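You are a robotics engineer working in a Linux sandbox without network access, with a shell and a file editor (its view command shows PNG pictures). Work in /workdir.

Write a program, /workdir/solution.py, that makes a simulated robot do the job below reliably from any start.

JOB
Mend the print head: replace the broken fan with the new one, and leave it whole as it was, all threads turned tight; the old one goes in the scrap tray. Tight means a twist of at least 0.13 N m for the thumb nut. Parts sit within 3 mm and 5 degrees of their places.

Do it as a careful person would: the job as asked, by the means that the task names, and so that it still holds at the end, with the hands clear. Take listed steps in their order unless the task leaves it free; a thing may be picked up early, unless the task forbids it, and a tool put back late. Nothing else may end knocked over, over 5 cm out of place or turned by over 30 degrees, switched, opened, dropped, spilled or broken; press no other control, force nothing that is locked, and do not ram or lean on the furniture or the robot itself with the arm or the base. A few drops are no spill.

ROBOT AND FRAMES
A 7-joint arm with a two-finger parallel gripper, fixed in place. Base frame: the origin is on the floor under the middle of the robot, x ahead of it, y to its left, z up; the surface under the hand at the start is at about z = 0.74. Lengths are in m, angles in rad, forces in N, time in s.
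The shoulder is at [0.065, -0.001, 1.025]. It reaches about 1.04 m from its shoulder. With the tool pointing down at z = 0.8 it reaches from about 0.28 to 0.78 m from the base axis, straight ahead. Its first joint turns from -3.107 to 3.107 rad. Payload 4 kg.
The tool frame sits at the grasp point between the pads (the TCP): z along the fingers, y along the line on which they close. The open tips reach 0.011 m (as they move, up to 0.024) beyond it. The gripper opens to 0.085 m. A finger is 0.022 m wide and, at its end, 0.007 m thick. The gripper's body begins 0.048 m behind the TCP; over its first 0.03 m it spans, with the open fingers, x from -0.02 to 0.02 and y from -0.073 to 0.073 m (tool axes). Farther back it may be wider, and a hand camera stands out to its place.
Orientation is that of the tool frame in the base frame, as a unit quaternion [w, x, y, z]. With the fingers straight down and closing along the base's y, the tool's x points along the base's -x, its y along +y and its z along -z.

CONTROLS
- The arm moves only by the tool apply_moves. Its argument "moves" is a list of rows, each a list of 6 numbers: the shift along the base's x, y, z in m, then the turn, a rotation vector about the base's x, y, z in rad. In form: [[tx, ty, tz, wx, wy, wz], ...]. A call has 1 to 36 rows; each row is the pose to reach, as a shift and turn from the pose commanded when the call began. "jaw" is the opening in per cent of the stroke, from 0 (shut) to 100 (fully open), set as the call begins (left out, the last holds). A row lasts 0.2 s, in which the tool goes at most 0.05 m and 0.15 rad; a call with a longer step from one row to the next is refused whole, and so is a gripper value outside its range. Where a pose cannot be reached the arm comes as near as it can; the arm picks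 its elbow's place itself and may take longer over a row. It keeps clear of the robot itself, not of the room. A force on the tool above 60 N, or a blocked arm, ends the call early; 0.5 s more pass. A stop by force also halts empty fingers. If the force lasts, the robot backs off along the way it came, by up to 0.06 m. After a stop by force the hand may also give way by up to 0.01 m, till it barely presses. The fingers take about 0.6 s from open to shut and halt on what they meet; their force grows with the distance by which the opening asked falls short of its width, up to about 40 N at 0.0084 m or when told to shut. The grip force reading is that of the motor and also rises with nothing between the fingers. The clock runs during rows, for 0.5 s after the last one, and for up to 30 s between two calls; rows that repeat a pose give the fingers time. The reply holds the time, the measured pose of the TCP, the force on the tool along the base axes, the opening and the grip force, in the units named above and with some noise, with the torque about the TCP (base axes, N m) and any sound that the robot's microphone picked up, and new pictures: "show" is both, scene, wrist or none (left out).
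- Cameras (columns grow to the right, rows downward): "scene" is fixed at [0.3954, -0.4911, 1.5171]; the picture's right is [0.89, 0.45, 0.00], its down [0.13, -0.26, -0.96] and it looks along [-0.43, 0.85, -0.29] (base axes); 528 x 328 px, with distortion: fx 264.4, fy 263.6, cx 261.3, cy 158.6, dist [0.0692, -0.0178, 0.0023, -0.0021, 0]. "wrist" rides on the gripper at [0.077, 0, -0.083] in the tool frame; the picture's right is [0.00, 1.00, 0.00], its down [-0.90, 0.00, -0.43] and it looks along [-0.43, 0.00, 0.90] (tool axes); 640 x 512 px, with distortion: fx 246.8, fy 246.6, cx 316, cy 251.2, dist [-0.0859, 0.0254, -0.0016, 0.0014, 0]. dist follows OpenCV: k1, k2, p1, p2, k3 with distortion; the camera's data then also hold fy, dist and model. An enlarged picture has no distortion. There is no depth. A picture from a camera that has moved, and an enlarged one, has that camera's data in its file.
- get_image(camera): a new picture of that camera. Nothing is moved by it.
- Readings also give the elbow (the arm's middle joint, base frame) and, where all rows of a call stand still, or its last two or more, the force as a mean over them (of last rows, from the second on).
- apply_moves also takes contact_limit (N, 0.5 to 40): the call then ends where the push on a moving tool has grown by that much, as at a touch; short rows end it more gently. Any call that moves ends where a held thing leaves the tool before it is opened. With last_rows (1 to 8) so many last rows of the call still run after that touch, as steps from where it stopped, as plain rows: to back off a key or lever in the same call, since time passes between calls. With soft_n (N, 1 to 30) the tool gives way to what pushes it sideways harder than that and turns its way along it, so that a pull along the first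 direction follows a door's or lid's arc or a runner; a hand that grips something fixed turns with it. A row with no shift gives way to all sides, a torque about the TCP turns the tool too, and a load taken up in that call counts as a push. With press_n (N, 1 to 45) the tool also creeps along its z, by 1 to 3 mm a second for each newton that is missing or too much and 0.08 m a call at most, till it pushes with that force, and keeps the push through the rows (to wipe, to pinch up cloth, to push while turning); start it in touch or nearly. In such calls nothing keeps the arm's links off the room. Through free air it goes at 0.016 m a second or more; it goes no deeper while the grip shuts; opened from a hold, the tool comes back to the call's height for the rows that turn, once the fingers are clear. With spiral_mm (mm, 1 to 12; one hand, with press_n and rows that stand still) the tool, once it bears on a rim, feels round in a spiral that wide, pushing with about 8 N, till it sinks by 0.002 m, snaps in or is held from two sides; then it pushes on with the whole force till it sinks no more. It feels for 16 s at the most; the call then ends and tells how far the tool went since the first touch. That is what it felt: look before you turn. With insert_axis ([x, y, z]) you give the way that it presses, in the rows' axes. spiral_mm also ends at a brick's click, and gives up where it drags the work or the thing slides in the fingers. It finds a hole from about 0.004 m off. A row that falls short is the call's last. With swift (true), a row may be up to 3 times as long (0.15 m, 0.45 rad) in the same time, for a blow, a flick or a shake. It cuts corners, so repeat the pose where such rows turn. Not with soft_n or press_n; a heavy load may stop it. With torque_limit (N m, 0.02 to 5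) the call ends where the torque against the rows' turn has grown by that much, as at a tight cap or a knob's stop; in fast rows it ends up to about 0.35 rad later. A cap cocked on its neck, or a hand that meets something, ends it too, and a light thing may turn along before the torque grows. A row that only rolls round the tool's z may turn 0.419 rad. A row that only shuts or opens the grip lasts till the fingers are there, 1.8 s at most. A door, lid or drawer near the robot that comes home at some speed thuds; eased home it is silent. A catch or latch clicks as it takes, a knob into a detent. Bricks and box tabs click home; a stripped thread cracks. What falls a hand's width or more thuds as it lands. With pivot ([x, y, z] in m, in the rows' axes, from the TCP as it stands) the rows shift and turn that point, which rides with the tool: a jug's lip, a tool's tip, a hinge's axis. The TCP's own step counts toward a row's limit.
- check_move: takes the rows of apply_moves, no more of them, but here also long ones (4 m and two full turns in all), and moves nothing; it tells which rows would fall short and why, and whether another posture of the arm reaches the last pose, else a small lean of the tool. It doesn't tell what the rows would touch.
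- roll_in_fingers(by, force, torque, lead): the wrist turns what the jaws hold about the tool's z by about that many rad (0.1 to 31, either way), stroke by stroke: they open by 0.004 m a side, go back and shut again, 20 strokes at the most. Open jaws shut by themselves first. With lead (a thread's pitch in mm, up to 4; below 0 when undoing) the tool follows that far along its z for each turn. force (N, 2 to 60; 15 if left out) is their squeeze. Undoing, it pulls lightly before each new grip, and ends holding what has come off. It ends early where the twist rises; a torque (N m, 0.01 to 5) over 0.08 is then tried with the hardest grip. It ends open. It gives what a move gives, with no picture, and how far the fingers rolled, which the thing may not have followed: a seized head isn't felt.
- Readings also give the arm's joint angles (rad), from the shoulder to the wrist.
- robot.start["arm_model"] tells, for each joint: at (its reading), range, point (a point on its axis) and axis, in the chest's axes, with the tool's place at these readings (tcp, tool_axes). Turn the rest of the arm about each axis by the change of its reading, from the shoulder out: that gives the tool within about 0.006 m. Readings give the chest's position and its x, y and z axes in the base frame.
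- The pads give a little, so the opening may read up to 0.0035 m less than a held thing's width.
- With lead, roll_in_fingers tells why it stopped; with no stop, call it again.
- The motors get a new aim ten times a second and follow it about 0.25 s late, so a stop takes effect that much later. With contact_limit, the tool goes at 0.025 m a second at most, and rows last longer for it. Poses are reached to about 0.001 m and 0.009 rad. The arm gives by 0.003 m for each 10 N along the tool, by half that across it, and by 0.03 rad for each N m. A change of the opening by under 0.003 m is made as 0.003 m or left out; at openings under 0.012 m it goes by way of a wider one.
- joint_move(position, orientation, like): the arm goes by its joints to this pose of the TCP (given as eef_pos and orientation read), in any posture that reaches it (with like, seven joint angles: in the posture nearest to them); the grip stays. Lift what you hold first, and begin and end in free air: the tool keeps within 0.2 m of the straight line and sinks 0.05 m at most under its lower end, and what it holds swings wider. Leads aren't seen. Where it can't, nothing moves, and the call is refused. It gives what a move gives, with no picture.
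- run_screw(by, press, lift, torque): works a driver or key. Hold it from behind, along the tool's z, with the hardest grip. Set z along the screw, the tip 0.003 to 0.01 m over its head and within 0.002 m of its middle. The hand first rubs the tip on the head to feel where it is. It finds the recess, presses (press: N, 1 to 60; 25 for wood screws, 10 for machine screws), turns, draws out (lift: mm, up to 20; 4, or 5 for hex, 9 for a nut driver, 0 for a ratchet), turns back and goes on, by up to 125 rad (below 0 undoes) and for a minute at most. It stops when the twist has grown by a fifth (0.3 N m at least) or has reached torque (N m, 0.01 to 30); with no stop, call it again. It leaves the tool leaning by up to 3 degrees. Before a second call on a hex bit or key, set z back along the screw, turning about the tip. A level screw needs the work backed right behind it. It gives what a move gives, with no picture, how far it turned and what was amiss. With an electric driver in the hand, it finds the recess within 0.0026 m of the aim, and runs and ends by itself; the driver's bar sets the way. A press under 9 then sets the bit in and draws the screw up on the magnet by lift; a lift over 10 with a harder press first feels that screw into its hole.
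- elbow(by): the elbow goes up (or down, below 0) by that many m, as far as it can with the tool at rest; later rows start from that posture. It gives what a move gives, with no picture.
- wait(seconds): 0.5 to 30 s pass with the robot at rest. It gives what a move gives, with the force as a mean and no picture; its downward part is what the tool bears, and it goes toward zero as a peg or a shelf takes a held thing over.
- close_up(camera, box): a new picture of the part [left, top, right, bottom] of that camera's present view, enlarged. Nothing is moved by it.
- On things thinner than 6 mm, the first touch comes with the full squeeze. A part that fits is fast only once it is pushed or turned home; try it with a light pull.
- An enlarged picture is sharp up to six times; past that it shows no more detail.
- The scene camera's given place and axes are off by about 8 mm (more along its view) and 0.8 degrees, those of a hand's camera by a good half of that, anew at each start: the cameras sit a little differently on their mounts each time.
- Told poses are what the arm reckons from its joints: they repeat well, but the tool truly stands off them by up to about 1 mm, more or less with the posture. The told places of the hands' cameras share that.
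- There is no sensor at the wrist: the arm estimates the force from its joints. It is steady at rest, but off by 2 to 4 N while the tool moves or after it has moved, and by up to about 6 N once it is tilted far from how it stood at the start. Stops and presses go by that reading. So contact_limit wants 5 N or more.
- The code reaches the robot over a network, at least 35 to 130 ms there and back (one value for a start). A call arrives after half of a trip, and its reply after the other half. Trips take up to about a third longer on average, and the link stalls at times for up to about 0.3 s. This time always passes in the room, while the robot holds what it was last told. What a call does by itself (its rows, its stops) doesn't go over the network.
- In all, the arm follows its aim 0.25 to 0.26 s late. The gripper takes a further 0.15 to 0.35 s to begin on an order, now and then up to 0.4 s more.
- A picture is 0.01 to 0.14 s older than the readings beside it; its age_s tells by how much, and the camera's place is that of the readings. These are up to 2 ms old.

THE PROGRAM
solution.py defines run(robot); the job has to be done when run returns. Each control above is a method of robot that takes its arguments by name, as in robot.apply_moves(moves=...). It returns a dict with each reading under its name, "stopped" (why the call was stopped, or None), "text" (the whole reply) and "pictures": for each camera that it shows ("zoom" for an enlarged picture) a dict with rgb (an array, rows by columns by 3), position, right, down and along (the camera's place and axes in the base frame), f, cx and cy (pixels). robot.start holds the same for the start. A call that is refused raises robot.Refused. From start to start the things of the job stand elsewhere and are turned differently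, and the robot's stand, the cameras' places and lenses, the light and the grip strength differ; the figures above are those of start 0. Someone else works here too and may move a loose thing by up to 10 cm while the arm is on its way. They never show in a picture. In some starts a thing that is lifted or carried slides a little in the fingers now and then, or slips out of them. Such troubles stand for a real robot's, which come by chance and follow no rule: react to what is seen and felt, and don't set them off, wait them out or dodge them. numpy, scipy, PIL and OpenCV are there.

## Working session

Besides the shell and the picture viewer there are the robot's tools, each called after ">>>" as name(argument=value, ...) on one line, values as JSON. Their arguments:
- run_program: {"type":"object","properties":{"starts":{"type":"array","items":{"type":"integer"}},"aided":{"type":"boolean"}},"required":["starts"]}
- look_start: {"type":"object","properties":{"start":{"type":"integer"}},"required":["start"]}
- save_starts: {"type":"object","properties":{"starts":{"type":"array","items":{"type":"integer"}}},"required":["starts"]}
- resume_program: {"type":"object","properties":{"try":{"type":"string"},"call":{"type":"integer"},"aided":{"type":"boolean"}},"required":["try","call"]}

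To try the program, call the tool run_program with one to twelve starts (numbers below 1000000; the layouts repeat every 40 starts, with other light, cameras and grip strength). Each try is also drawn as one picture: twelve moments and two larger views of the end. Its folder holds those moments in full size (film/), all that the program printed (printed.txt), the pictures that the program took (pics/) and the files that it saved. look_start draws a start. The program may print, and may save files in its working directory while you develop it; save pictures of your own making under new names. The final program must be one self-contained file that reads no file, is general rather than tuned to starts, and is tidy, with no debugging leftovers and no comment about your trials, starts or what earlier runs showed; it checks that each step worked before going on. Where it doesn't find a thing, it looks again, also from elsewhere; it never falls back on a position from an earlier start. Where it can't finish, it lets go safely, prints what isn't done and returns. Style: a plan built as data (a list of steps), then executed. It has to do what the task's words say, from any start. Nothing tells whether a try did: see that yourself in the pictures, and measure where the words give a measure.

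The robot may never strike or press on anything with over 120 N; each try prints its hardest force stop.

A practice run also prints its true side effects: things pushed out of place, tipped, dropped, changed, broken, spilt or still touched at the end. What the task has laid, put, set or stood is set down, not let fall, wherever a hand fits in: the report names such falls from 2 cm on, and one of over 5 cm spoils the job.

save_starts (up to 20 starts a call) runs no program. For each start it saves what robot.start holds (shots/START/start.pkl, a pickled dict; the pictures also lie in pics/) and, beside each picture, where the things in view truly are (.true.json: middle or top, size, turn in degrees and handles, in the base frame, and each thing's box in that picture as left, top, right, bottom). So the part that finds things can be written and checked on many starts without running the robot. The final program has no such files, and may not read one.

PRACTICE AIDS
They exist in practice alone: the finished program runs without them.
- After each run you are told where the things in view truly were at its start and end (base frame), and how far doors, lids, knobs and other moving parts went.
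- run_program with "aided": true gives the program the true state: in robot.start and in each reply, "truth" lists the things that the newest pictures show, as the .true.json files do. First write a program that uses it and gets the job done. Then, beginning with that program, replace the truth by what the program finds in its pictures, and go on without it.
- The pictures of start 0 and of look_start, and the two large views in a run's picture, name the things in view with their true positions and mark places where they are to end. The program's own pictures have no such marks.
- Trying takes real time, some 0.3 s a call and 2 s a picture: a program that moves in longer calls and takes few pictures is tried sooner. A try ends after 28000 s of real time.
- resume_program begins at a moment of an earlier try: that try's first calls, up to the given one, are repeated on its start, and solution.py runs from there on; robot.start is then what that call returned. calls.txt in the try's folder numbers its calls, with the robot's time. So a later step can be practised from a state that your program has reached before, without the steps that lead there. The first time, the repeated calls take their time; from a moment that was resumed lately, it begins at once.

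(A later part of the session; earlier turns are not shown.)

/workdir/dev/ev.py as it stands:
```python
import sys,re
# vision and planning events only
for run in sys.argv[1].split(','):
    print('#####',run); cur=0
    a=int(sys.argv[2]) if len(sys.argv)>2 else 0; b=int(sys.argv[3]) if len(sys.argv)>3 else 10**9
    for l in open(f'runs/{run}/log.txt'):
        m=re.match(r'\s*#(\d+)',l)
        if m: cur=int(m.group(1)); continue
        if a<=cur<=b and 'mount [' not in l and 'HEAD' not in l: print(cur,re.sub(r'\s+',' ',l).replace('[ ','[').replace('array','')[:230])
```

>>> run_program(starts=[84,94,95,96,97,98,99,220,221,222,223,224])

```text
start 84: the program ran to its end; ended at 995 s after 571 calls; force stops 0; side effects: none; picture: runs/055_start84/film.png
truly, at the start (base frame, m): new fan middle [0.303, 0.487, 0.747], turned 58.0 degrees; fan guard middle [0.41, 0.354, 0.807], turned -45.0 degrees; thumb nut middle [0.382, 0.354, 0.809], turned -45.0 degrees; thumb nut middle [0.438, 0.354, 0.809], turned -45.0 degrees; broken fan middle [0.41, 0.354, 0.791], turned -45.0 degrees; scrap tray top [0.143, 0.692, 0.744], turned 134.0 degrees
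truly, at the end (base frame, m): new fan middle [0.41, 0.354, 0.791], turned 45.0 degrees; fan guard middle [0.41, 0.354, 0.807], turned -46.0 degrees; thumb nut middle [0.382, 0.354, 0.809], turned 62.0 degrees; thumb nut middle [0.438, 0.354, 0.809], turned 151.0 degrees; broken fan middle [0.143, 0.692, 0.751], turned -96.0 degrees; scrap tray top [0.143, 0.692, 0.744], turned 134.0 degrees; print head leaflet middle [0.415, 0.705, 0.873], turned -41.0 degrees
[571] The print head is mended.

start 94: the program ran to its end; ended at 950 s after 504 calls; force stops 0; side effects: none; picture: runs/055_start94/film.png
truly, at the start (base frame, m): new fan middle [0.302, 0.433, 0.747], turned 100.0 degrees; fan guard middle [0.551, 0.283, 0.807], turned -45.0 degrees; thumb nut middle [0.523, 0.283, 0.809], turned -45.0 degrees; thumb nut middle [0.58, 0.283, 0.809], turned -45.0 degrees; broken fan middle [0.551, 0.283, 0.791], turned -45.0 degrees; scrap tray top [0.41, 0.536, 0.744], turned 13.0 degrees; scrap tray middle [0.41, 0.536, 0.754], turned 13.0 degrees
truly, at the end (base frame, m): new fan middle [0.552, 0.283, 0.791], turned 135.0 degrees; fan guard middle [0.552, 0.283, 0.807], turned -46.0 degrees; thumb nut middle [0.523, 0.283, 0.809], turned -19.0 degrees; thumb nut middle [0.58, 0.283, 0.809], turned -42.0 degrees; broken fan middle [0.41, 0.537, 0.751], turned -131.0 degrees; scrap tray top [0.41, 0.536, 0.744], turned 13.0 degrees; scrap tray middle [0.41, 0.536, 0.754], turned 13.0 degrees; print head leaflet middle [0.605, 0.644, 0.873], turned -48.0 degrees
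[504] The print head is mended.

start 95: the program ran to its end; ended at 968 s after 518 calls; force stops 0; side effects: none; picture: runs/055_start95/film.png
truly, at the start (base frame, m): new fan middle [0.184, 0.709, 0.747], turned -2.0 degrees; fan guard middle [0.516, 0.389, 0.807], turned -45.0 degrees; thumb nut middle [0.488, 0.389, 0.809], turned -45.0 degrees; thumb nut middle [0.544, 0.389, 0.809], turned -45.0 degrees; broken fan middle [0.516, 0.389, 0.791], turned -45.0 degrees; scrap tray top [0.324, 0.613, 0.744], turned 115.0 degrees; scrap tray middle [0.324, 0.613, 0.754], turned 115.0 degrees
truly, at the end (base frame, m): new fan middle [0.517, 0.389, 0.791], turned -45.0 degrees; fan guard middle [0.516, 0.389, 0.807], turned -46.0 degrees; thumb nut middle [0.488, 0.389, 0.809], turned -57.0 degrees; thumb nut middle [0.544, 0.389, 0.809], turned 39.0 degrees; broken fan middle [0.324, 0.613, 0.751], turned -97.0 degrees; scrap tray top [0.324, 0.613, 0.744], turned 115.0 degrees; scrap tray middle [0.324, 0.613, 0.754], turned 115.0 degrees; print head leaflet middle [0.646, 0.697, 0.873], turned -39.0 degrees
[276] screw on the front thumb nut: the front nut does not catch the thread
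[518] The print head is mended.

start 96: the program ran to its end; ended at 968 s after 550 calls; force stops 0; side effects: none; picture: runs/055_start96/film.png
truly, at the start (base frame, m): new fan middle [0.161, 0.563, 0.747], turned 87.0 degrees; fan guard middle [0.551, 0.283, 0.807], turned -45.0 degrees; thumb nut middle [0.523, 0.283, 0.809], turned -45.0 degrees; thumb nut middle [0.58, 0.283, 0.809], turned -45.0 degrees; broken fan middle [0.551, 0.283, 0.791], turned -45.0 degrees; scrap tray top [0.361, 0.441, 0.744], turned -124.0 degrees
truly, at the end (base frame, m): new fan middle [0.551, 0.284, 0.791], turned 45.0 degrees; fan guard middle [0.552, 0.283, 0.807], turned -45.0 degrees; thumb nut middle [0.523, 0.283, 0.809], turned 53.0 degrees; thumb nut middle [0.58, 0.283, 0.809], turned -1.0 degrees; broken fan middle [0.362, 0.441, 0.751], turned 24.0 degrees; scrap tray top [0.361, 0.441, 0.744], turned -124.0 degrees; scrap tray middle [0.361, 0.441, 0.754], turned -124.0 degrees; print head leaflet middle [0.632, 0.535, 0.873], turned -30.0 degrees
[550] The print head is mended.

start 97: the program ran to its end; ended at 934 s after 485 calls; force stops 0; side effects: none; picture: runs/055_start97/film.png
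truly, at the start (base frame, m): new fan middle [0.225, 0.541, 0.747], turned -123.0 degrees; fan guard middle [0.551, 0.283, 0.807], turned -45.0 degrees; thumb nut middle [0.523, 0.283, 0.809], turned -45.0 degrees; thumb nut middle [0.58, 0.283, 0.809], turned -45.0 degrees; broken fan middle [0.551, 0.283, 0.791], turned -45.0 degrees; scrap tray top [0.343, 0.395, 0.744], turned -113.0 degrees
truly, at the end (base frame, m): new fan middle [0.552, 0.284, 0.791], turned -135.0 degrees; fan guard middle [0.552, 0.283, 0.807], turned -46.0 degrees; thumb nut middle [0.523, 0.283, 0.809], turned -72.0 degrees; thumb nut middle [0.58, 0.283, 0.809], turned -25.0 degrees; broken fan middle [0.344, 0.395, 0.751], turned -80.0 degrees; scrap tray top [0.344, 0.395, 0.744], turned -113.0 degrees; scrap tray middle [0.344, 0.395, 0.754], turned -113.0 degrees; print head leaflet middle [0.52, 0.666, 0.873], turned -37.0 degrees
[485] The print head is mended.

start 98: the program ran to its end; ended at 1147 s after 659 calls; force stops 0; side effects: none; picture: runs/055_start98/film.png
truly, at the start (base frame, m): new fan middle [0.316, 0.674, 0.747], turned -140.0 degrees; fan guard middle [0.552, 0.283, 0.807], turned -45.0 degrees; thumb nut middle [0.523, 0.283, 0.809], turned -45.0 degrees; thumb nut middle [0.58, 0.283, 0.809], turned -45.0 degrees; broken fan middle [0.552, 0.283, 0.791], turned -45.0 degrees; scrap tray top [0.34, 0.507, 0.744], turned 85.0 degrees
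truly, at the end (base frame, m): new fan middle [0.552, 0.282, 0.791], turned -135.0 degrees; fan guard middle [0.551, 0.282, 0.807], turned -45.0 degrees; thumb nut middle [0.523, 0.283, 0.809], turned 113.0 degrees; thumb nut middle [0.58, 0.283, 0.809], turned 118.0 degrees; broken fan middle [0.34, 0.508, 0.751], turned -62.0 degrees; scrap tray top [0.34, 0.507, 0.744], turned 84.0 degrees; scrap tray middle [0.34, 0.507, 0.754], turned 84.0 degrees
[659] The print head is mended.

start 99: the program ran to its end; ended at 1039 s after 567 calls; force stops 0; side effects: none; picture: runs/055_start99/film.png
truly, at the start (base frame, m): new fan middle [0.282, 0.665, 0.747], turned -39.0 degrees; fan guard middle [0.516, 0.389, 0.807], turned -45.0 degrees; thumb nut middle [0.488, 0.389, 0.809], turned -45.0 degrees; thumb nut middle [0.544, 0.389, 0.809], turned -45.0 degrees; broken fan middle [0.516, 0.389, 0.791], turned -45.0 degrees; scrap tray top [0.357, 0.562, 0.744], turned -133.0 degrees; scrap tray middle [0.357, 0.562, 0.754], turned -133.0 degrees
truly, at the end (base frame, m): new fan middle [0.516, 0.389, 0.791], turned 45.0 degrees; fan guard middle [0.517, 0.389, 0.807], turned -46.0 degrees; thumb nut middle [0.488, 0.389, 0.809], turned -34.0 degrees; thumb nut middle [0.544, 0.389, 0.809], turned -146.0 degrees; broken fan middle [0.357, 0.564, 0.751], turned -96.0 degrees; scrap tray top [0.357, 0.562, 0.744], turned -133.0 degrees; scrap tray middle [0.357, 0.562, 0.754], turned -133.0 degrees
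[567] The print head is mended.

start 220: the program ran to its end; ended at 944 s after 501 calls; force stops 0; side effects: none; picture: runs/055_start220/film.png
truly, at the start (base frame, m): new fan middle [0.297, 0.679, 0.747], turned -43.0 degrees; fan guard middle [0.622, 0.354, 0.807], turned -45.0 degrees; thumb nut middle [0.594, 0.354, 0.809], turned -45.0 degrees; thumb nut middle [0.65, 0.354, 0.809], turned -45.0 degrees; broken fan middle [0.622, 0.354, 0.791], turned -45.0 degrees; scrap tray top [0.432, 0.545, 0.744], turned -108.0 degrees; scrap tray middle [0.432, 0.545, 0.754], turned -108.0 degrees
truly, at the end (base frame, m): new fan middle [0.623, 0.354, 0.791], turned -45.0 degrees; fan guard middle [0.622, 0.353, 0.807], turned -45.0 degrees; thumb nut middle [0.594, 0.354, 0.809], turned -35.0 degrees; thumb nut middle [0.65, 0.354, 0.809], turned -137.0 degrees; broken fan middle [0.431, 0.547, 0.751], turned -80.0 degrees; scrap tray top [0.432, 0.545, 0.744], turned -108.0 degrees; scrap tray middle [0.432, 0.545, 0.754], turned -108.0 degrees
[501] The print head is mended.

start 221: the program ran to its end; ended at 1060 s after 594 calls; force stops 0; side effects: none; picture: runs/055_start221/film.png
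truly, at the start (base frame, m): new fan middle [0.359, 0.76, 0.747], turned -72.0 degrees; fan guard middle [0.551, 0.424, 0.807], turned -45.0 degrees; thumb nut middle [0.523, 0.424, 0.809], turned -45.0 degrees; thumb nut middle [0.58, 0.424, 0.809], turned -45.0 degrees; broken fan middle [0.551, 0.424, 0.791], turned -45.0 degrees; scrap tray top [0.401, 0.562, 0.744], turned 76.0 degrees
truly, at the end (base frame, m): new fan middle [0.552, 0.425, 0.791], turned 45.0 degrees; fan guard middle [0.551, 0.424, 0.807], turned -45.0 degrees; thumb nut middle [0.523, 0.424, 0.809], turned -25.0 degrees; thumb nut middle [0.58, 0.424, 0.809], turned -50.0 degrees; broken fan middle [0.403, 0.563, 0.751], turned -131.0 degrees; scrap tray top [0.401, 0.562, 0.744], turned 76.0 degrees; scrap tray middle [0.401, 0.562, 0.754], turned 76.0 degrees
[594] The print head is mended.

start 222: the program ran to its end; ended at 940 s after 486 calls; force stops 0; side effects: none; picture: runs/055_start222/film.png
truly, at the start (base frame, m): new fan middle [0.496, 0.461, 0.747], turned 83.0 degrees; fan guard middle [0.658, 0.318, 0.807], turned -45.0 degrees; thumb nut middle [0.629, 0.318, 0.809], turned -45.0 degrees; thumb nut middle [0.686, 0.318, 0.809], turned -45.0 degrees; broken fan middle [0.658, 0.318, 0.791], turned -45.0 degrees; scrap tray top [0.316, 0.592, 0.744], turned -10.0 degrees; scrap tray middle [0.316, 0.592, 0.754], turned -10.0 degrees
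truly, at the end (base frame, m): new fan middle [0.658, 0.318, 0.791], turned 45.0 degrees; fan guard middle [0.658, 0.318, 0.807], turned -45.0 degrees; thumb nut middle [0.629, 0.318, 0.809], turned -99.0 degrees; thumb nut middle [0.686, 0.318, 0.809], turned -38.0 degrees; broken fan middle [0.317, 0.592, 0.751], turned -45.0 degrees; scrap tray top [0.316, 0.592, 0.744], turned -10.0 degrees; print head leaflet middle [0.655, 0.701, 0.873], turned -28.0 degrees
[486] The print head is mended.

start 223: the program ran to its end; ended at 964 s after 525 calls; force stops 0; side effects: none; picture: runs/055_start223/film.png
truly, at the start (base frame, m): new fan middle [0.218, 0.639, 0.747], turned 19.0 degrees; fan guard middle [0.481, 0.354, 0.807], turned -45.0 degrees; thumb nut middle [0.452, 0.354, 0.809], turned -45.0 degrees; thumb nut middle [0.509, 0.354, 0.809], turned -45.0 degrees; broken fan middle [0.481, 0.354, 0.791], turned -45.0 degrees; scrap tray top [0.402, 0.575, 0.744], turned -161.0 degrees
truly, at the end (base frame, m): new fan middle [0.481, 0.354, 0.791], turned 45.0 degrees; fan guard middle [0.481, 0.353, 0.807], turned -45.0 degrees; thumb nut middle [0.452, 0.354, 0.809], turned -146.0 degrees; thumb nut middle [0.509, 0.354, 0.809], turned 70.0 degrees; broken fan middle [0.403, 0.575, 0.751], turned -10.0 degrees; scrap tray top [0.402, 0.575, 0.744], turned -161.0 degrees; scrap tray middle [0.402, 0.575, 0.754], turned -161.0 degrees
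[525] The print head is mended.

start 224: the program ran to its end; ended at 1112 s after 623 calls; force stops 0; side effects: none; picture: runs/055_start224/film.png
truly, at the start (base frame, m): new fan middle [0.493, 0.437, 0.747], turned 94.0 degrees; fan guard middle [0.622, 0.354, 0.807], turned -45.0 degrees; thumb nut middle [0.594, 0.354, 0.809], turned -45.0 degrees; thumb nut middle [0.65, 0.354, 0.809], turned -45.0 degrees; broken fan middle [0.622, 0.354, 0.791], turned -45.0 degrees; scrap tray top [0.452, 0.601, 0.744], turned -7.0 degrees
truly, at the end (base frame, m): new fan middle [0.622, 0.353, 0.791], turned 46.0 degrees; fan guard middle [0.622, 0.353, 0.807], turned -45.0 degrees; thumb nut middle [0.594, 0.354, 0.809], turned -126.0 degrees; thumb nut middle [0.65, 0.354, 0.809], turned -113.0 degrees; broken fan middle [0.45, 0.6, 0.751], turned -45.0 degrees; scrap tray top [0.452, 0.601, 0.744], turned -7.0 degrees; scrap tray middle [0.452, 0.601, 0.754], turned -7.0 degrees
[254] put the fan guard back: stopped in row 11: the held thing left the tool; the commanded pose is now the measured one
[623] The print head is mended.
```

```bash
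cd /workdir; grep "==" runs/055_start98/log.txt | cut -c1-80; python3 dev/ev.py 055_start224 245 330 | grep -v "glimpse\|fit " | cut -c1-170 | head -20; cat dev/ripple.py; python3 dev/ripple.py 055 | cut -c1-200 | tail -30
```

```text
== bring the arm into its working posture (t=0, call 0)
== find the print head (t=8, call 1)
== measure the print head (t=15, call 6)
== find the scrap tray and the new fan (t=33, call 19)
== take off the front thumb nut (t=42, call 25)
== take off the rear thumb nut (t=233, call 108)
== take off the fan guard (t=420, call 186)
== put the broken fan in the scrap tray (t=445, call 203)
== put the new fan on the studs (t=476, call 223)
== put the fan guard back (t=507, call 241)
== screw on the front thumb nut (t=551, call 261)
== screw on the rear thumb nut (t=732, call 344)
== tighten the front thumb nut (t=901, call 427)
== tighten the rear thumb nut (t=991, call 508)
== check that the broken fan is in the tray (t=1136, call 652)
== check the print head (t=1140, call 655)
== take the hand away (t=1144, call 658)
##### 055_start224
245 == put the fan guard back (t=516, call 245) 
245  grasp guard w=14 yaw-easy=-1.07 pitch=-0.00 roll=-0.00 part tilt=0.00 
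254 >> put the fan guard back: stopped in row 11: the held thing left the tool; the commanded pose is now the measured one 
264  examine [39, 41, 42] GUARD share=0.91 merit=182 [-126.2 -49.6 0.7] yaw=99.7 tilt=0.9 centre=[-126.2 -49.6 3.7] | truth [] 
264  grasp guard w=14 yaw-easy=-0.60 pitch=-0.00 roll=0.00 part tilt=0.00 
282 == screw on the front thumb nut (t=578, call 282) 
282  grasp front nut w=19 yaw-easy=0.90 pitch=-0.00 roll=-0.00 part tilt=0.00 
import re,glob,sys,numpy as np
rows=[]
for run in sorted(sum((glob.glob(f'/workdir/runs/{k}*') for k in sys.argv[1:]),[])):
    try: t=open(run+'/log.txt').read()
    except OSError: continue
    for m in re.finditer(r'== tighten the (\w+).*?(?===|\Z)',t,re.S):
        out=[];cur=None
        for l in m.group(0).split('\n'):
            w=re.search(r' w=([\d.]+)',l)
            if not w: continue
            w=float(w.group(1))
            if w<23:
                if cur is None: cur=[]; out.append(cur)
                cur.append(w)
            else: cur=None
        for c in out:
            if len(c)>=9 and len(c)<=14 and np.ptp(c)>0:
                c=np.array(c); a=np.arange(len(c))*np.radians(80/(len(c)-2))*10
                A=np.c_[np.ones(len(c)),np.cos(a),np.sin(a)]
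                x,res,_,_=np.linalg.lstsq(A,c,rcond=None)
                r2=1-((A@x-c)**2).sum()/((c-c.mean())**2).sum()
                rows.append((r2,np.hypot(*x[1:]),c,run[-12:]))
for r2,amp,c,run in sorted(rows,key=lambda r:-r[1])[:30]: print(f'{r2:.2f} {amp:.2f}',c,run)
0.90 0.51 [20.  20.  19.6 19.1 19.1 19.6 20.  20.  19.6 18.9 19.6 20.  20.  19.6] 055_start221
0.86 0.49 [19.2 19.2 19.5 20.1 20.1 19.5 19.2 19.2 19.5 20.1 20.1 19.5 19.2 19.5] /055_start95
0.78 0.48 [19.2 19.2 19.2 19.6 20.  20.  19.6 18.8 19.6 20.  20.  19.6 19.2 19.2] /055_start96
0.72 0.46 [19.2 19.2 19.2 19.6 20.  20.  19.6 19.2 19.6 20.  20.  19.6 19.2 18.8] /055_start99
0.79 0.46 [19.2 19.2 19.2 19.7 20.  19.7 19.2 19.2 19.7 20.  20.  19.7 18.9 19.7] /055_start98
0.70 0.46 [20.1 20.1 20.1 19.5 19.2 19.5 19.5 20.1 20.1 19.2 19.2 19.5 20.1 20.1] 055_start224
0.71 0.46 [20.1 20.1 20.1 19.5 19.2 19.2 19.5 20.1 20.1 19.5 19.2 19.5 20.1 20.1] /055_start95
0.93 0.45 [19.2 19.2 19.6 20.  20.  19.6 19.2 19.6 20.  20.  19.6 19.2 19.2 19.6] /055_start84
0.81 0.44 [19.2 19.2 19.6 20.  20.  19.6 19.2 19.2 19.6 20.  20.  19.6 19.2 19.2] /055_start97
0.81 0.44 [20.  20.  19.6 19.2 19.2 19.6 20.  20.  19.6 19.2 19.2 19.6 20.  20. ] /055_start84
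0.79 0.43 [19.2 19.2 19.2 19.6 20.  20.  19.6 19.2 19.6 20.  20.  19.6 19.2 19.2] 055_start222
0.81 0.43 [19.2 19.2 19.7 20.  20.  19.7 19.2 19.2 19.7 20.  20.  19.7 19.2 19.7] 055_start220
0.84 0.43 [20.  20.  20.  19.6 19.2 19.6 20.  20.  19.6 19.2 19.2 19.6 20.  20. ] /055_start96
0.71 0.43 [19.7 19.7 19.7 18.9 19.2 19.7 20.  20.  19.7 19.2 19.2 19.7 20.  20. ] /055_start98
0.74 0.42 [19.6 19.6 20.  20.  19.6 19.2 19.2 19.6 20.  20.  19.6 18.8 19.6 20. ] 055_start222
0.80 0.42 [19.6 19.6 20.  20.  19.6 18.9 19.6 20.  20.  19.6 19.2 19.2 19.6 20. ] /055_start97
0.73 0.41 [19.5 19.5 19.2 19.2 19.5 20.1 20.1 19.5 19.2 19.5 20.1 20.1 19.5 19.2] 055_start224
0.61 0.41 [20.  20.  20.  19.6 19.1 19.1 19.6 20.  20.  19.6 19.1 19.1 19.6 20. ] 055_start221
0.74 0.40 [19.2 19.2 19.2 19.6 20.  20.  19.6 19.2 19.6 20.  20.  19.6 19.2 19.6] /055_start99
0.73 0.39 [20.  20.  20.  19.6 19.2 19.2 19.6 20.  20.  19.6 19.2 19.6 20.  20. ] /055_start94
0.62 0.37 [20.  20.  20.  19.7 19.2 19.2 19.7 20.  20.  19.7 19.2 19.2 19.7 20. ] /055_start98
0.60 0.36 [19.2 19.2 19.2 19.6 20.  20.  19.6 19.2 19.2 19.6 20.  20.  19.6 19.2] /055_start94
0.70 0.34 [19.7 19.7 19.7 20.  20.  19.7 19.2 19.7 20.  20.  19.7 19.2 19.2 19.7] 055_start220
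0.69 0.33 [19.2 19.2 19.2 19.6 19.9 19.9 19.6 19.2 19.6 19.6 19.9 19.6 19.2 19.2] 055_start223
0.80 0.33 [19.6 19.6 19.2 19.6 19.9 19.9 19.6 19.2 19.2 19.6 19.9 19.9 19.6 19.2] 055_start223
0.47 0.31 [19.2 19.2 19.2 19.7 20.  20.  19.7 19.2 19.2 19.7 19.7 20.  19.7 19.2] /055_start98
0.31 0.29 [19.1 19.1 19.1 19.1 19.6 20.  20.  19.6 19.1 19.1 19.6 20.  20.  19.6] 055_start221
0.47 0.29 [19.5 19.5 19.2 19.2 19.5 20.1 20.1 19.5 18.9 19.5 19.5 19.5 19.5 19.5] 055_start224
0.27 0.27 [19.6 19.6 19.6 19.1 19.1 19.1 18.9 19.1 19.1 19.1 19.1 19.6 20.  20. ] 055_start221
0.39 0.27 [19.6 19.6 19.2 19.2 19.6 20.  20.  19.6 19.2 19.2 19.6 19.6 20.  20. ] /055_start84
```

```bash
cd /workdir && ls && wc -l src/*.py && cat build.sh
```

```text
build.sh
dev
pics
runs
shots
solution.py
src
src_v1
src_v2
src_v3
src_v4
src_v5
src_v6
src_v7
src_v8
start0
  529 src/a_vision.py
  317 src/b_arm.py
  903 src/c_job.py
   99 src/z_debug.py
 1848 total
#!/bin/bash
# build.sh final | debug
cd /workdir; cat src/a_vision.py src/b_arm.py src/c_job.py > solution.py
[ "$1" = final ] || cat src/z_debug.py $2 >> solution.py
python3 -c "import solution" && wc -l solution.py
```

```bash
cd /workdir && cp -r src src_v9 && cat src/a_vision.py
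```

```text
"""Replaces the print head's broken fan with the new one.

Everything is found with the wrist camera, by fitting the outlines of the parts
to its pictures. The job itself is the list PLAN at the end of the file.

A part's frame has its origin in the middle of its underside. The head's frame
has its origin on the bench under the fan, with y toward the motor. The hand's
frame sits at the TCP, with z up along the fingers and x away from the camera.
"""
from collections import namedtuple
from contextlib import suppress

import cv2
import numpy as np
from scipy import ndimage
from scipy.optimize import least_squares
from scipy.spatial.transform import Rotation

MM = 1e-3
QUARTER = np.pi / 2
UP = np.array([0.0, 0.0, 1.0])
BENCH_HEIGHT = 0.74


class Trouble(Exception):
    """An attempt went wrong in a way that another attempt may mend."""


class Failure(Exception):
    """The job cannot go on."""


# ---------------------------------------------------------------- geometry

def rotation(vector):
    return cv2.Rodrigues(np.asarray(vector, float))[0]


def direction(bearing):
    return np.array([np.cos(bearing), np.sin(bearing), 0.0])


def nearest(angle, to, period=2 * np.pi):
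    """The angle, shifted by whole periods to lie nearest to another."""
    return angle + period * round((to - angle) / period)


def apart(a, b):
    """Horizontal distance between points."""
    return np.linalg.norm((np.asarray(a) - b)[..., :2], axis=-1)


def grid(xs, ys, zs=(0.0,)):
    return np.stack(np.meshgrid(xs, ys, zs, indexing="ij"), -1).reshape(-1, 3)


def spread(half, step):
    count = int(round(half / step))
    return np.arange(-count, count + 1) * step


class Pose:
    def __init__(self, p, R):
        self.p, self.R = np.array(p, float), R

    @classmethod
    def of(cls, x=0.0, y=0.0, z=0.0, yaw=0.0, pitch=0.0, roll=0.0):
        return cls([x, y, z], Rotation.from_euler("ZYX", [yaw, pitch, roll]).as_matrix())

    @property
    def yaw(self):
        return np.arctan2(-self.R[0, 1], self.R[1, 1])

    @property
    def tilt(self):
        return np.arccos(np.clip(self.R[2, 2], -1, 1))

    def __call__(self, points):
        return np.asarray(points) @ self.R.T + self.p

    def __mul__(self, other):
        return Pose(self(other.p), self.R @ other.R)

    def local(self, points):
        return (np.asarray(points) - self.p) @ self.R

    def inverse(self):
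        return Pose(-self.p @ self.R, self.R.T)

    def upright(self):
        return Pose.of(*self.p, self.yaw)

    def backed(self, distance):
        return self.shifted(self.R[:, 2] * distance)

    def shifted(self, shift):
        return Pose(self.p + shift, self.R)

    def raised(self, height):
        return self.shifted(UP * height)

    def turned(self, vector, about):
        R = rotation(vector)
        return Pose(about + R @ (self.p - about), R @ self.R)

    def nudged(self, twist):
        """Shifted and turned a little along and about its own axes."""
        return self * Pose(twist[:3], rotation(twist[3:]))


def behind(eye, points, boxes):
    """Which points the boxes (x0, x1, y0, y1, z0, z1) hide from the eye."""
    hidden = np.zeros(len(points), bool)
    rays = eye - points
    rays[abs(rays) < 1e-9] = 1e-9
    for box in boxes:
        a, b = (box[0::2] - points) / rays, (box[1::2] - points) / rays
        enter, leave = np.minimum(a, b).max(1), np.maximum(a, b).min(1)
        hidden |= (enter < leave) & (enter < 1) & (leave > 0.004)
    return hidden


def gaps(boxes, points):
    """How far each point lies outside each box; negative inside it."""
    sides = np.maximum(boxes[:, None, 0::2] - points, points - boxes[:, None, 1::2])
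    return np.linalg.norm(sides.clip(0), axis=2) + sides.max(2).clip(None, 0)


def box_points(boxes, count=5):
    return np.vstack([grid(*(np.linspace(box[k], box[k + 1], count) for k in (0, 2, 4)))
                      for box in boxes])


def ring(point, radius):
    return point + radius * np.array([direction(k * np.pi / 8) for k in range(16)])


def flat_grid(half, step):
    return grid(spread(half, step), spread(half, step))


# ------------------------------------------------------------------ shapes

# Directions in log colour in which a thing exceeds its surroundings.
DARK = np.array([-0.5, -0.5, -0.5])
TEAL = np.array([-0.7, 0.7, 0.0])
RED = np.array([1.0, -1.0, 0.0])
WARM = np.array([0.7, 0.0, -0.7])
BEIGE = np.array([-0.4, 1.9, -1.5])

# A convex piece of a shape: a part of its body (face 0) or a mark on its top (1) or underside (-1).
Piece = namedtuple("Piece", "corners cue samples face")
Shape = namedtuple("Shape", "pieces centre radius symmetry cues")


def slab(x0, x1, y0, y1, rounding, levels, cue, samples, face=0):
    """A prism on a rounded rectangle, given in mm."""
    angles = (np.arange(32) + 0.5) * np.pi / 16
    cos, sin = np.cos(angles), np.sin(angles)
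    x = np.where(cos > 0, x1 - rounding, x0 + rounding) + 1.004 * rounding * cos
    y = np.where(sin > 0, y1 - rounding, y0 + rounding) + 1.004 * rounding * sin
    corners = np.vstack([np.c_[x, y, np.full(32, z)] for z in levels])
    return Piece(corners * MM, cue, samples, face)


def disc(x, y, r, levels, cue, samples, face=0):
    return slab(x - r, x + r, y - r, y + r, r, levels, cue, samples, face)


FAN_MARKS = [disc(0, 0, 9.56, [15], -DARK, 28, 1)] + [
    disc(x, y, 2.4, [level], DARK, 8, face)
    for x in (-20, 20) for y in (-20, 20) for level, face in ((15, 1), (0, -1))]

HEAD = Shape(
    [slab(-75.2, 75.2, -75.1, 90.2, 8, [0.5, 16], WARM, 80),
     slab(-39.9, 39.9, -34.9, 79.9, 6, [20.5, 23], RED, 70, 1),
     *[disc(x, y, 3.9, [19.5, 21], -WARM, 10, 1) for x in (-63, 63) for y in (-62.8, 78)],
     *[disc(x, y, 2.7, [25, 26], DARK, 10, 1) for x in (-33, 33) for y in (-27, 70)]],
    np.array([0, 7.5, 18]) * MM, 90 * MM, 1, [BEIGE, WARM])
TRAY = Shape([slab(-65, 65, -55, 55, 7, [1, 27], RED, 100)], UP * 14 * MM, 65 * MM, 2, [RED])
NUT = Shape(
    [disc(0, 0, 9.55, [3, 13], DARK, 48), disc(0, 0, 6.8, [0.1, 4], DARK, 30),
     disc(0, 0, 2.4, [13.1], DARK, 14, 1), disc(0, 0, 2.4, [0], DARK, 14, -1),
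     disc(0, 0, 6.3, [0], -DARK, 24, -1)],
    UP * 7.5 * MM, 10 * MM, 0, [DARK])
GUARD = Shape(
    [slab(-25.4, 25.4, -25.4, 25.4, 3.5, [0.8, 4], TEAL, 100), disc(0, 0, 7, [4, 16], TEAL, 24),
     disc(0, 0, 6.8, [16], TEAL - DARK / 2, 20, 1)],
    UP * 3 * MM, 28 * MM, 4, [TEAL])
NEW_FAN = Shape(
    [slab(-25, 25, -25, 25, 3.4, [0.6, 15], DARK, 72), *FAN_MARKS],
    UP * 7.5 * MM, 28 * MM, 4, [DARK])
OLD_FAN = Shape(
    [disc(0, 0, 22.5, [15], DARK, 40, 1), disc(0, 0, 22.5, [0], DARK, 40, -1), *FAN_MARKS],
    UP * 7.5 * MM, 28 * MM, 4, [BEIGE, DARK])

# Solids as boxes. The head: board, plate, heat sink, motor, hot end and the two studs.
HEAD_BOXES = np.array([[-75, 75, -75, 90, 0, 18], [-40, 40, -35, 80, 18, 24],
                       [-25, 25, -25, 25, 27, 44], [-22, 22, 36, 80, 27, 48],
                       [-12, 12, -54, -26, 27, 44], [-23, -17, -23, -17, 44, 71],
                       [17, 23, 17, 23, 44, 71]]) * MM
TRAY_BOXES = np.array([[-65, 65, -55, -48, 0, 28], [-65, 65, 48, 55, 0, 28],
                       [-65, -58, -55, 55, 0, 28], [58, 65, -55, 55, 0, 28],
                       [-58, 58, -48, 48, 0, 4]]) * MM
STACK_BOXES = np.array([[-30, 30, -30, 30, 27, 76]]) * MM
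NUT_BOXES = np.array([[-9.7, 9.7, -9.7, 9.7, 0, 13]]) * MM
GUARD_BOXES = np.array([[-25.4, 25.4, -25.4, 25.4, 0, 4], [-7, 7, -7, 7, 4, 16]]) * MM
FAN_BOXES = np.array([[-25, 25, -25, 25, 0, 15]]) * MM
CAMERA_BOX = np.array([-100, -40, -25, 25, 62, 110]) * MM


def tip_depth(width):
    """How far the fingertips reach beyond the TCP at an opening."""
    return np.interp(width, [0.021, 0.036, 0.051, 0.068, 0.085],
                     [0.0239, 0.0228, 0.0205, 0.0166, 0.0108])


def hand_boxes(width):
    """The gripper as boxes in the hand's frame."""
    y, z = width / 2, -tip_depth(width)
    left = np.array([[-0.0115, 0.0115, y + 0.001, y + 0.008, z, z + 0.04],
                     [-0.009, 0.009, y + 0.007, y + 0.018, z + 0.004, z + 0.04],
                     [-0.02, 0.02, y + 0.001, y + 0.035, z + 0.036, 0.08]])
    right = left[:, [0, 1, 3, 2, 4, 5]] * [1, 1, -1, -1, 1, 1]
    return np.vstack([left, right, [-0.03, 0.03, -0.045, 0.045, 0.045, 0.08],
                      [-0.045, 0.045, -0.045, 0.045, 0.08, 0.2],
                      [-0.05, 0.05, -0.05, 0.05, 0.23, 0.36]])


def hand_points(width):
    return box_points(np.vstack([hand_boxes(width), CAMERA_BOX]))


# ------------------------------------------------------------------ vision

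class View:
    """A picture, its camera, and the things (pose, boxes) that block its sight."""

    def __init__(self, picture, mount, blockers):
        u, _, vt = np.linalg.svd(np.c_[picture["right"], picture["down"], picture["along"]])
        self.told = Pose(picture["position"], u @ vt)
        self.camera = self.told.nudged(mount)
        self.focal = np.array([picture["f"], picture.get("fy", picture["f"])])
        self.middle = np.array([picture["cx"], picture["cy"]])
        self.distortion = np.array(picture.get("dist", np.zeros(5)), float)
        self.image = cv2.GaussianBlur(np.log(picture["rgb"].astype(np.float32) + 12), (0, 0), 0.8)
        self.size = np.array(self.image.shape[1::-1])
        self.blockers = blockers

    def project(self, points):
        q = self.camera.local(points)
        depth = np.maximum(q[..., 2], 1e-3)
        x, y = q[..., 0] / depth, q[..., 1] / depth
        k1, k2, p1, p2, k3 = self.distortion
        r2 = np.minimum(x * x + y * y, 5.0)
        radial = 1 + r2 * (k1 + r2 * (k2 + r2 * k3))
        u = x * radial + 2 * p1 * x * y + p2 * (r2 + 2 * x * x)
        v = y * radial + 2 * p2 * x * y + p1 * (r2 + 2 * y * y)
        return np.stack([u, v], -1) * self.focal + self.middle

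    def scale(self, point):
        """Pixels per metre at a point."""
        return self.focal[0] / max(self.camera.local(point)[2], 0.03)

    def sees(self, points):
        pixels = self.project(points)
        seen = (pixels > 3).all(1) & (pixels < self.size - 4).all(1)
        for pose, boxes in self.blockers:
            seen[seen] = ~behind(pose.local(self.camera.p), pose.local(points[seen]), boxes)
        return seen

    def colours(self, pixels):
        flat = pixels.reshape(-1, 2).astype(np.float32)
        rows = np.pad(flat, ((0, -len(flat) % 1024), (0, 0))).reshape(-1, 1024, 2)
        values = cv2.remap(self.image, rows, None, cv2.INTER_LINEAR,
                           borderMode=cv2.BORDER_REPLICATE)
        return values.reshape(-1, 3)[:len(flat)].reshape(*pixels.shape[:-1], 3)

    def usual_colour(self, points):
        return np.median(self.colours(self.project(points)), axis=0)

    def shows(self, points, colour):
        """Which points are in view and have a colour, in light or in shade."""
        change = self.colours(self.project(points)) - colour
        brightness = change.mean(1)
        hue = np.linalg.norm(change - brightness[:, None], axis=1)
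        return self.sees(points) & (hue < 0.13) & (brightness > -0.7) & (brightness < 0.6)


def outline(view, shape, pose):
    """Visible points of a shape's outline, their outward normals in the picture, their cues."""
    eye = pose.local(view.camera.p)
    rows, body = [np.zeros((0, 9))], []
    for corners, cue, samples, face in shape.pieces:
        sight = eye - corners.mean(0)
        if face and face * sight[2] < 0.3 * np.linalg.norm(sight):
            continue
        pixels = view.project(pose(corners))
        loop = cv2.convexHull(pixels.astype(np.float32), returnPoints=False)[:, 0]
        loop = np.append(loop, loop[0])
        sides = np.diff(pixels[loop], axis=0)
        lengths = np.linalg.norm(sides, axis=1) + 1e-9
        normals = sides[:, ::-1] * [1, -1] / lengths[:, None]
        ends = np.cumsum(lengths)
        along = (np.arange(samples) + 0.5) / samples * ends[-1]
        k = np.searchsorted(ends, along)
        back = ((ends[k] - along) / lengths[k])[:, None]
        points = corners[loop[k + 1]] * (1 - back) + corners[loop[k]] * back
        rows.append(np.hstack([points, normals[k], np.tile([*cue, face], (samples, 1))]))
        if not face:
            body.append((normals, (pixels[loop[1:]] * normals).sum(1)))
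    table = np.vstack(rows)
    pixels = view.project(pose(table[:, :3]))
    keep = view.sees(pose(table[:, :3]))
    for normals, limits in body:
        inside = (pixels @ normals.T - limits).max(1) < -0.3 * MM * view.scale(pose.p)
        keep &= ~inside | (table[:, 8] != 0)
    return table[keep, :3], table[keep, 3:5], table[keep, 5:8]


def usual_samples(shape):
    return sum(piece.samples for piece in shape.pieces if piece.face >= 0)


def search_step(shape):
    return 2 * MM + shape.radius / 20


def contrast(view, shape, pose, shifts):
    """How well a shape's outline stands out in a picture, for each shift of a pose."""
    points, normals, cues = outline(view, shape, pose)
    if len(points) < 8:
        return np.zeros(len(shifts))
    gap = normals * max(1.5, 0.7 * search_step(shape) * view.scale(pose.p))
    pixels = view.project(pose(points) + shifts[:, None])
    steps = ((view.colours(pixels - gap) - view.colours(pixels + gap)) * cues).sum(-1)
    return np.clip(steps, -0.1, 0.35).sum(1) / max(len(points), 0.4 * usual_samples(shape))


def ranked(views, shape, poses, shifts):
    """Each pose at its best shift, with its contrast, the best first."""
    found = []
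    for pose in poses:
        scores = np.mean([contrast(view, shape, pose, shifts) for view in views], axis=0)
        found.append((scores.max(), pose.shifted(shifts[scores.argmax()])))
    return sorted(found, key=lambda entry: -entry[0])


def seek(view, shape, poses, shifts):
    return ranked([view], shape, poses, shifts)[0][1]


def find_edges(view, pixels, normals, cues, reach):
    """Offset to the best edge along each normal, and that edge's strength from 0 to 1."""
    offsets = np.arange(-reach - 2, reach + 3.0)
    lines = pixels[:, None] + offsets[:, None] * normals[:, None]
    aside = (normals[:, ::-1] * [1.2, -1.2])[:, None]
    colours = sum(view.colours(lines + k * aside) for k in (-1, 0, 1)) / 3
    profile = (colours * cues[:, None]).sum(-1)
    slope = profile[:, :-2] - profile[:, 2:]
    left, middle, right = slope[:, :-2], slope[:, 1:-1], slope[:, 2:]
    offsets = offsets[2:-2]
    merit = np.where((middle >= left) & (middle > right), middle, 0)
    k = (merit * np.exp(-0.5 * (offsets / reach) ** 2)).argmax(1)
    a, b, c, strength = (m[np.arange(len(k)), k] for m in (left, middle, right, merit))
    fraction = np.clip(0.5 * (a - c) / np.minimum(a - 2 * b + c, -1e-6), -0.5, 0.5)
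    return offsets[k] + fraction, np.where(strength > 0.04, np.minimum(strength / 0.2, 1), 0)


# Doubts of a fit: shifts along and turns about x, y and z.
STANDING = np.array([5 * MM, 5 * MM, 5 * MM, 0.01, 0.01, 0.03])
LYING = np.array([5 * MM, 5 * MM, 0.3 * MM, 0.003, 0.003, 0.1])
LOOSE = np.array([4 * MM, 4 * MM, 4 * MM, 0.1, 0.1, 0.1])
SEATED = np.array([0.5 * MM, 0.5 * MM, 3 * MM, 0.03, 0.03, 0.03])
THREADED = np.array([0.1 * MM, 0.1 * MM, 3 * MM, 0.01, 0.01, 0.01])
HELD = np.array([0.35 * MM, 1 * MM, 3 * MM, 0.01, 0.05, 0.02])

# A fitted pose; the share of its outline that lies on edges; how much of the pictures it explains.
Match = namedtuple("Match", "pose share merit")


def fit(views, shape, start, doubt, axes=np.eye(3)):
    """Refines a pose whose six doubts lie along and about the axes."""
    centre = start(shape.centre)

    def posed(x):
        twist = x * doubt
        return start.turned(axes @ twist[3:], centre).shifted(axes @ twist[:3])

    def misses(x):
        pose = posed(x)
        return np.concatenate([((view.project(pose(points)) - edges) * normals).sum(1)
                               for view, points, normals, edges in traces])

    x = np.zeros(6)
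    for narrowing in (1.2, 0.8, 0.5, 0.3, 0.25, 0.25):
        traces, strength, scale = [], [], []
        for view in views:
            points, normals, cues = outline(view, shape, posed(x))
            if len(points) >= 12:
                pixels = view.project(posed(x)(points))
                reach = max(2, int(narrowing * search_step(shape) * view.scale(centre)))
                offsets, found = find_edges(view, pixels, normals, cues, reach)
                traces.append((view, points, normals, pixels + normals * offsets[:, None]))
                strength += list(found)
                scale += [view.scale(centre)] * len(found)
        if not traces:
            return Match(start, 0.0, 0.0)
        strength, scale, miss = np.array(strength), np.array(scale), misses(x)
        tolerance = np.maximum(0.8, narrowing * search_step(shape) * scale / 5)
        slopes = np.column_stack([(misses(x + 0.01 * e) - miss) / 0.01 for e in np.eye(6)])
        step, weight = np.zeros(6), strength
        for _ in range(5):
            step = np.linalg.solve(slopes.T * weight @ slopes + np.eye(6),
                                   -slopes.T * weight @ miss - x)
            weight = strength / (1 + ((miss + slopes @ step) / tolerance) ** 2)
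        x = x + step
    agree = (abs(misses(x)) < np.maximum(1.0, 0.5 * MM * scale)) & (strength > 0.3)
    share = agree.sum() / max(len(agree), 0.3 * usual_samples(shape) * len(views))
    return Match(posed(x), share, (agree - 0.4).sum())


def best_fit(view, shape, starts, doubt, axes=np.eye(3)):
    """The best of the fits from several starts, given as pairs (trust, pose)."""
    matches = [(trust, fit([view], shape, start, doubt, axes)) for trust, start in starts]
    return max(matches, key=lambda entry: entry[0] * entry[1].merit)[1]


def loose_fit(views, shape, start):
    """A fit that is free every way. A nut counts for less where it is not all of one hue."""
    pose, share, merit = fit(views, shape, start, LOOSE)
    if shape is not NUT:
        return Match(pose, share, merit)
    rim = shape.pieces[0].corners
    inside = pose(np.vstack([rim.mean(0) + (rim - rim.mean(0)) * k for k in (0.85, 0.65, 0.4)]))
    strays = []
    for view in views:
        colours = view.colours(view.project(inside))
        hues = colours - colours.mean(1, keepdims=True)
        strays += list(view.sees(inside)
                       & (np.linalg.norm(hues - np.median(hues, axis=0), axis=1) > 0.1))
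    purity = np.interp(np.mean(strays), [0.12, 0.5], [1, 0.25])
    return Match(pose, share * purity, merit * purity)


def headings(shape, spacing=None):
    """The turns about a shape's own axis that a search has to try."""
    if not shape.symmetry:
        return np.zeros(1)
    spacing = spacing or 1.3 * search_step(shape) / shape.radius
    return np.arange(0, 2 * np.pi / shape.symmetry, spacing)


def attitudes(shape, centre, spacing=None):
    """Poses of a shape about its centre: upright, or tumbled every way in steps of the spacing."""
    leans = [np.zeros(3)]
    for tilt in np.linspace(0, np.pi, 1 + 2 * round(QUARTER / spacing))[1:] if spacing else ():
        count = max(1, round(2 * np.pi * np.sin(tilt) / spacing))
        leans += [tilt * direction(2 * np.pi * k / count) for k in range(count)]
    spins = [Pose.of(*-shape.centre).turned(UP * yaw, np.zeros(3))
             for yaw in headings(shape, spacing)]
    return [Pose(centre, rotation(lean)) * spin for lean in leans for spin in spins]


def blobs(view, shape, level, ground):
    """Places at a height where a patch of a shape's colour and size stands out from the ground."""
    cell = max(2.5 * MM, shape.radius / 10)
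    points = flat_grid(0.6, cell) + [*view.camera.p[:2], level]
    seen = view.sees(points).reshape(len(spread(0.6, cell)), -1)
    colours = view.colours(view.project(points)) - ground

    def mean(values, radius):
        weight, total = (cv2.GaussianBlur(m.astype(np.float32), (0, 0), radius / cell)
                         for m in (seen, values.reshape(seen.shape) * seen))
        return total / (weight + 0.02)

    places, strengths = [], []
    for cue in shape.cues:
        excess = (colours @ cue).clip(0)
        response = (mean(excess, 0.55 * shape.radius) - mean(excess, 1.4 * shape.radius)) * seen
        peaks = response == ndimage.maximum_filter(response, int(1.5 * shape.radius / cell))
        peaks &= response > 0.02
        places += list(points[peaks.ravel()])
        strengths += list(response[peaks])
    return [places[k] for k in np.argsort(strengths)[::-1][:60]]


def candidates(view, shape, places):
    """Rough upright poses of a shape at places of a picture, the most likely first."""
    shifts = flat_grid(0.55 * shape.radius, search_step(shape))
    found = [ranked([view], shape, attitudes(shape, place), shifts)[0] for place in places]
    return [pose for score, pose in sorted(found, key=lambda entry: -entry[0]) if score > 0.1]


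def glimpse(view, shape, place):
    """The ways in which a shape may lie near a place of one picture, the best match first."""
    shifts = flat_grid(0.3 * shape.radius + 4 * MM, search_step(shape))
    poses = [pose for _, pose in ranked([view], shape, attitudes(shape, place, 0.35), shifts)]
    flat = [next(pose for pose in poses if side * pose.R[2, 2] > 0.99) for side in (1, -1)]
    matches = [loose_fit([view], shape, pose) for pose in poses[:16] + flat]
    return sorted(matches, key=lambda match: -match.merit)


def triangulate(views, shape, poses):
    """Fits poses that suit the first picture to all pictures, at whatever depth."""
    centre = poses[0](shape.centre)
    sight = views[0].camera.p - centre
    depths = spread(0.03, 1.5 * MM)[:, None] * sight / np.linalg.norm(sight)
    return [loose_fit(views, shape, pose) for _, pose in ranked(views, shape, poses, depths)]


def rummage(views, shape, centre):
    """Fits a shape to all pictures, starting from every attitude near a place."""
    shifts = grid(*[spread(6 * MM, 2 * MM)] * 3)
    starts = ranked(views, shape, attitudes(shape, centre, 0.35), shifts)
    return [loose_fit(views, shape, pose) for _, pose in starts[:100]]


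def settled(pose, shape, floor):
    """A measured pose, made exact where it is nearly upright or nearly on a floor."""
    if shape is OLD_FAN and pose.tilt > QUARTER:
        # Scrap may lie either way up, so whichever face shows counts as its top.
        pose = pose.turned(pose.R[:, 0] * np.pi, pose(shape.centre))
    if pose.tilt < 0.08:
        pose = pose.upright()
        return pose.raised(floor - pose.p[2]) if pose.p[2] < floor + 2 * MM else pose
    if not shape.symmetry:
        return Pose.of(*pose.p, np.arctan2(pose.R[1, 2], pose.R[0, 2]), pose.tilt)
    return pose
```

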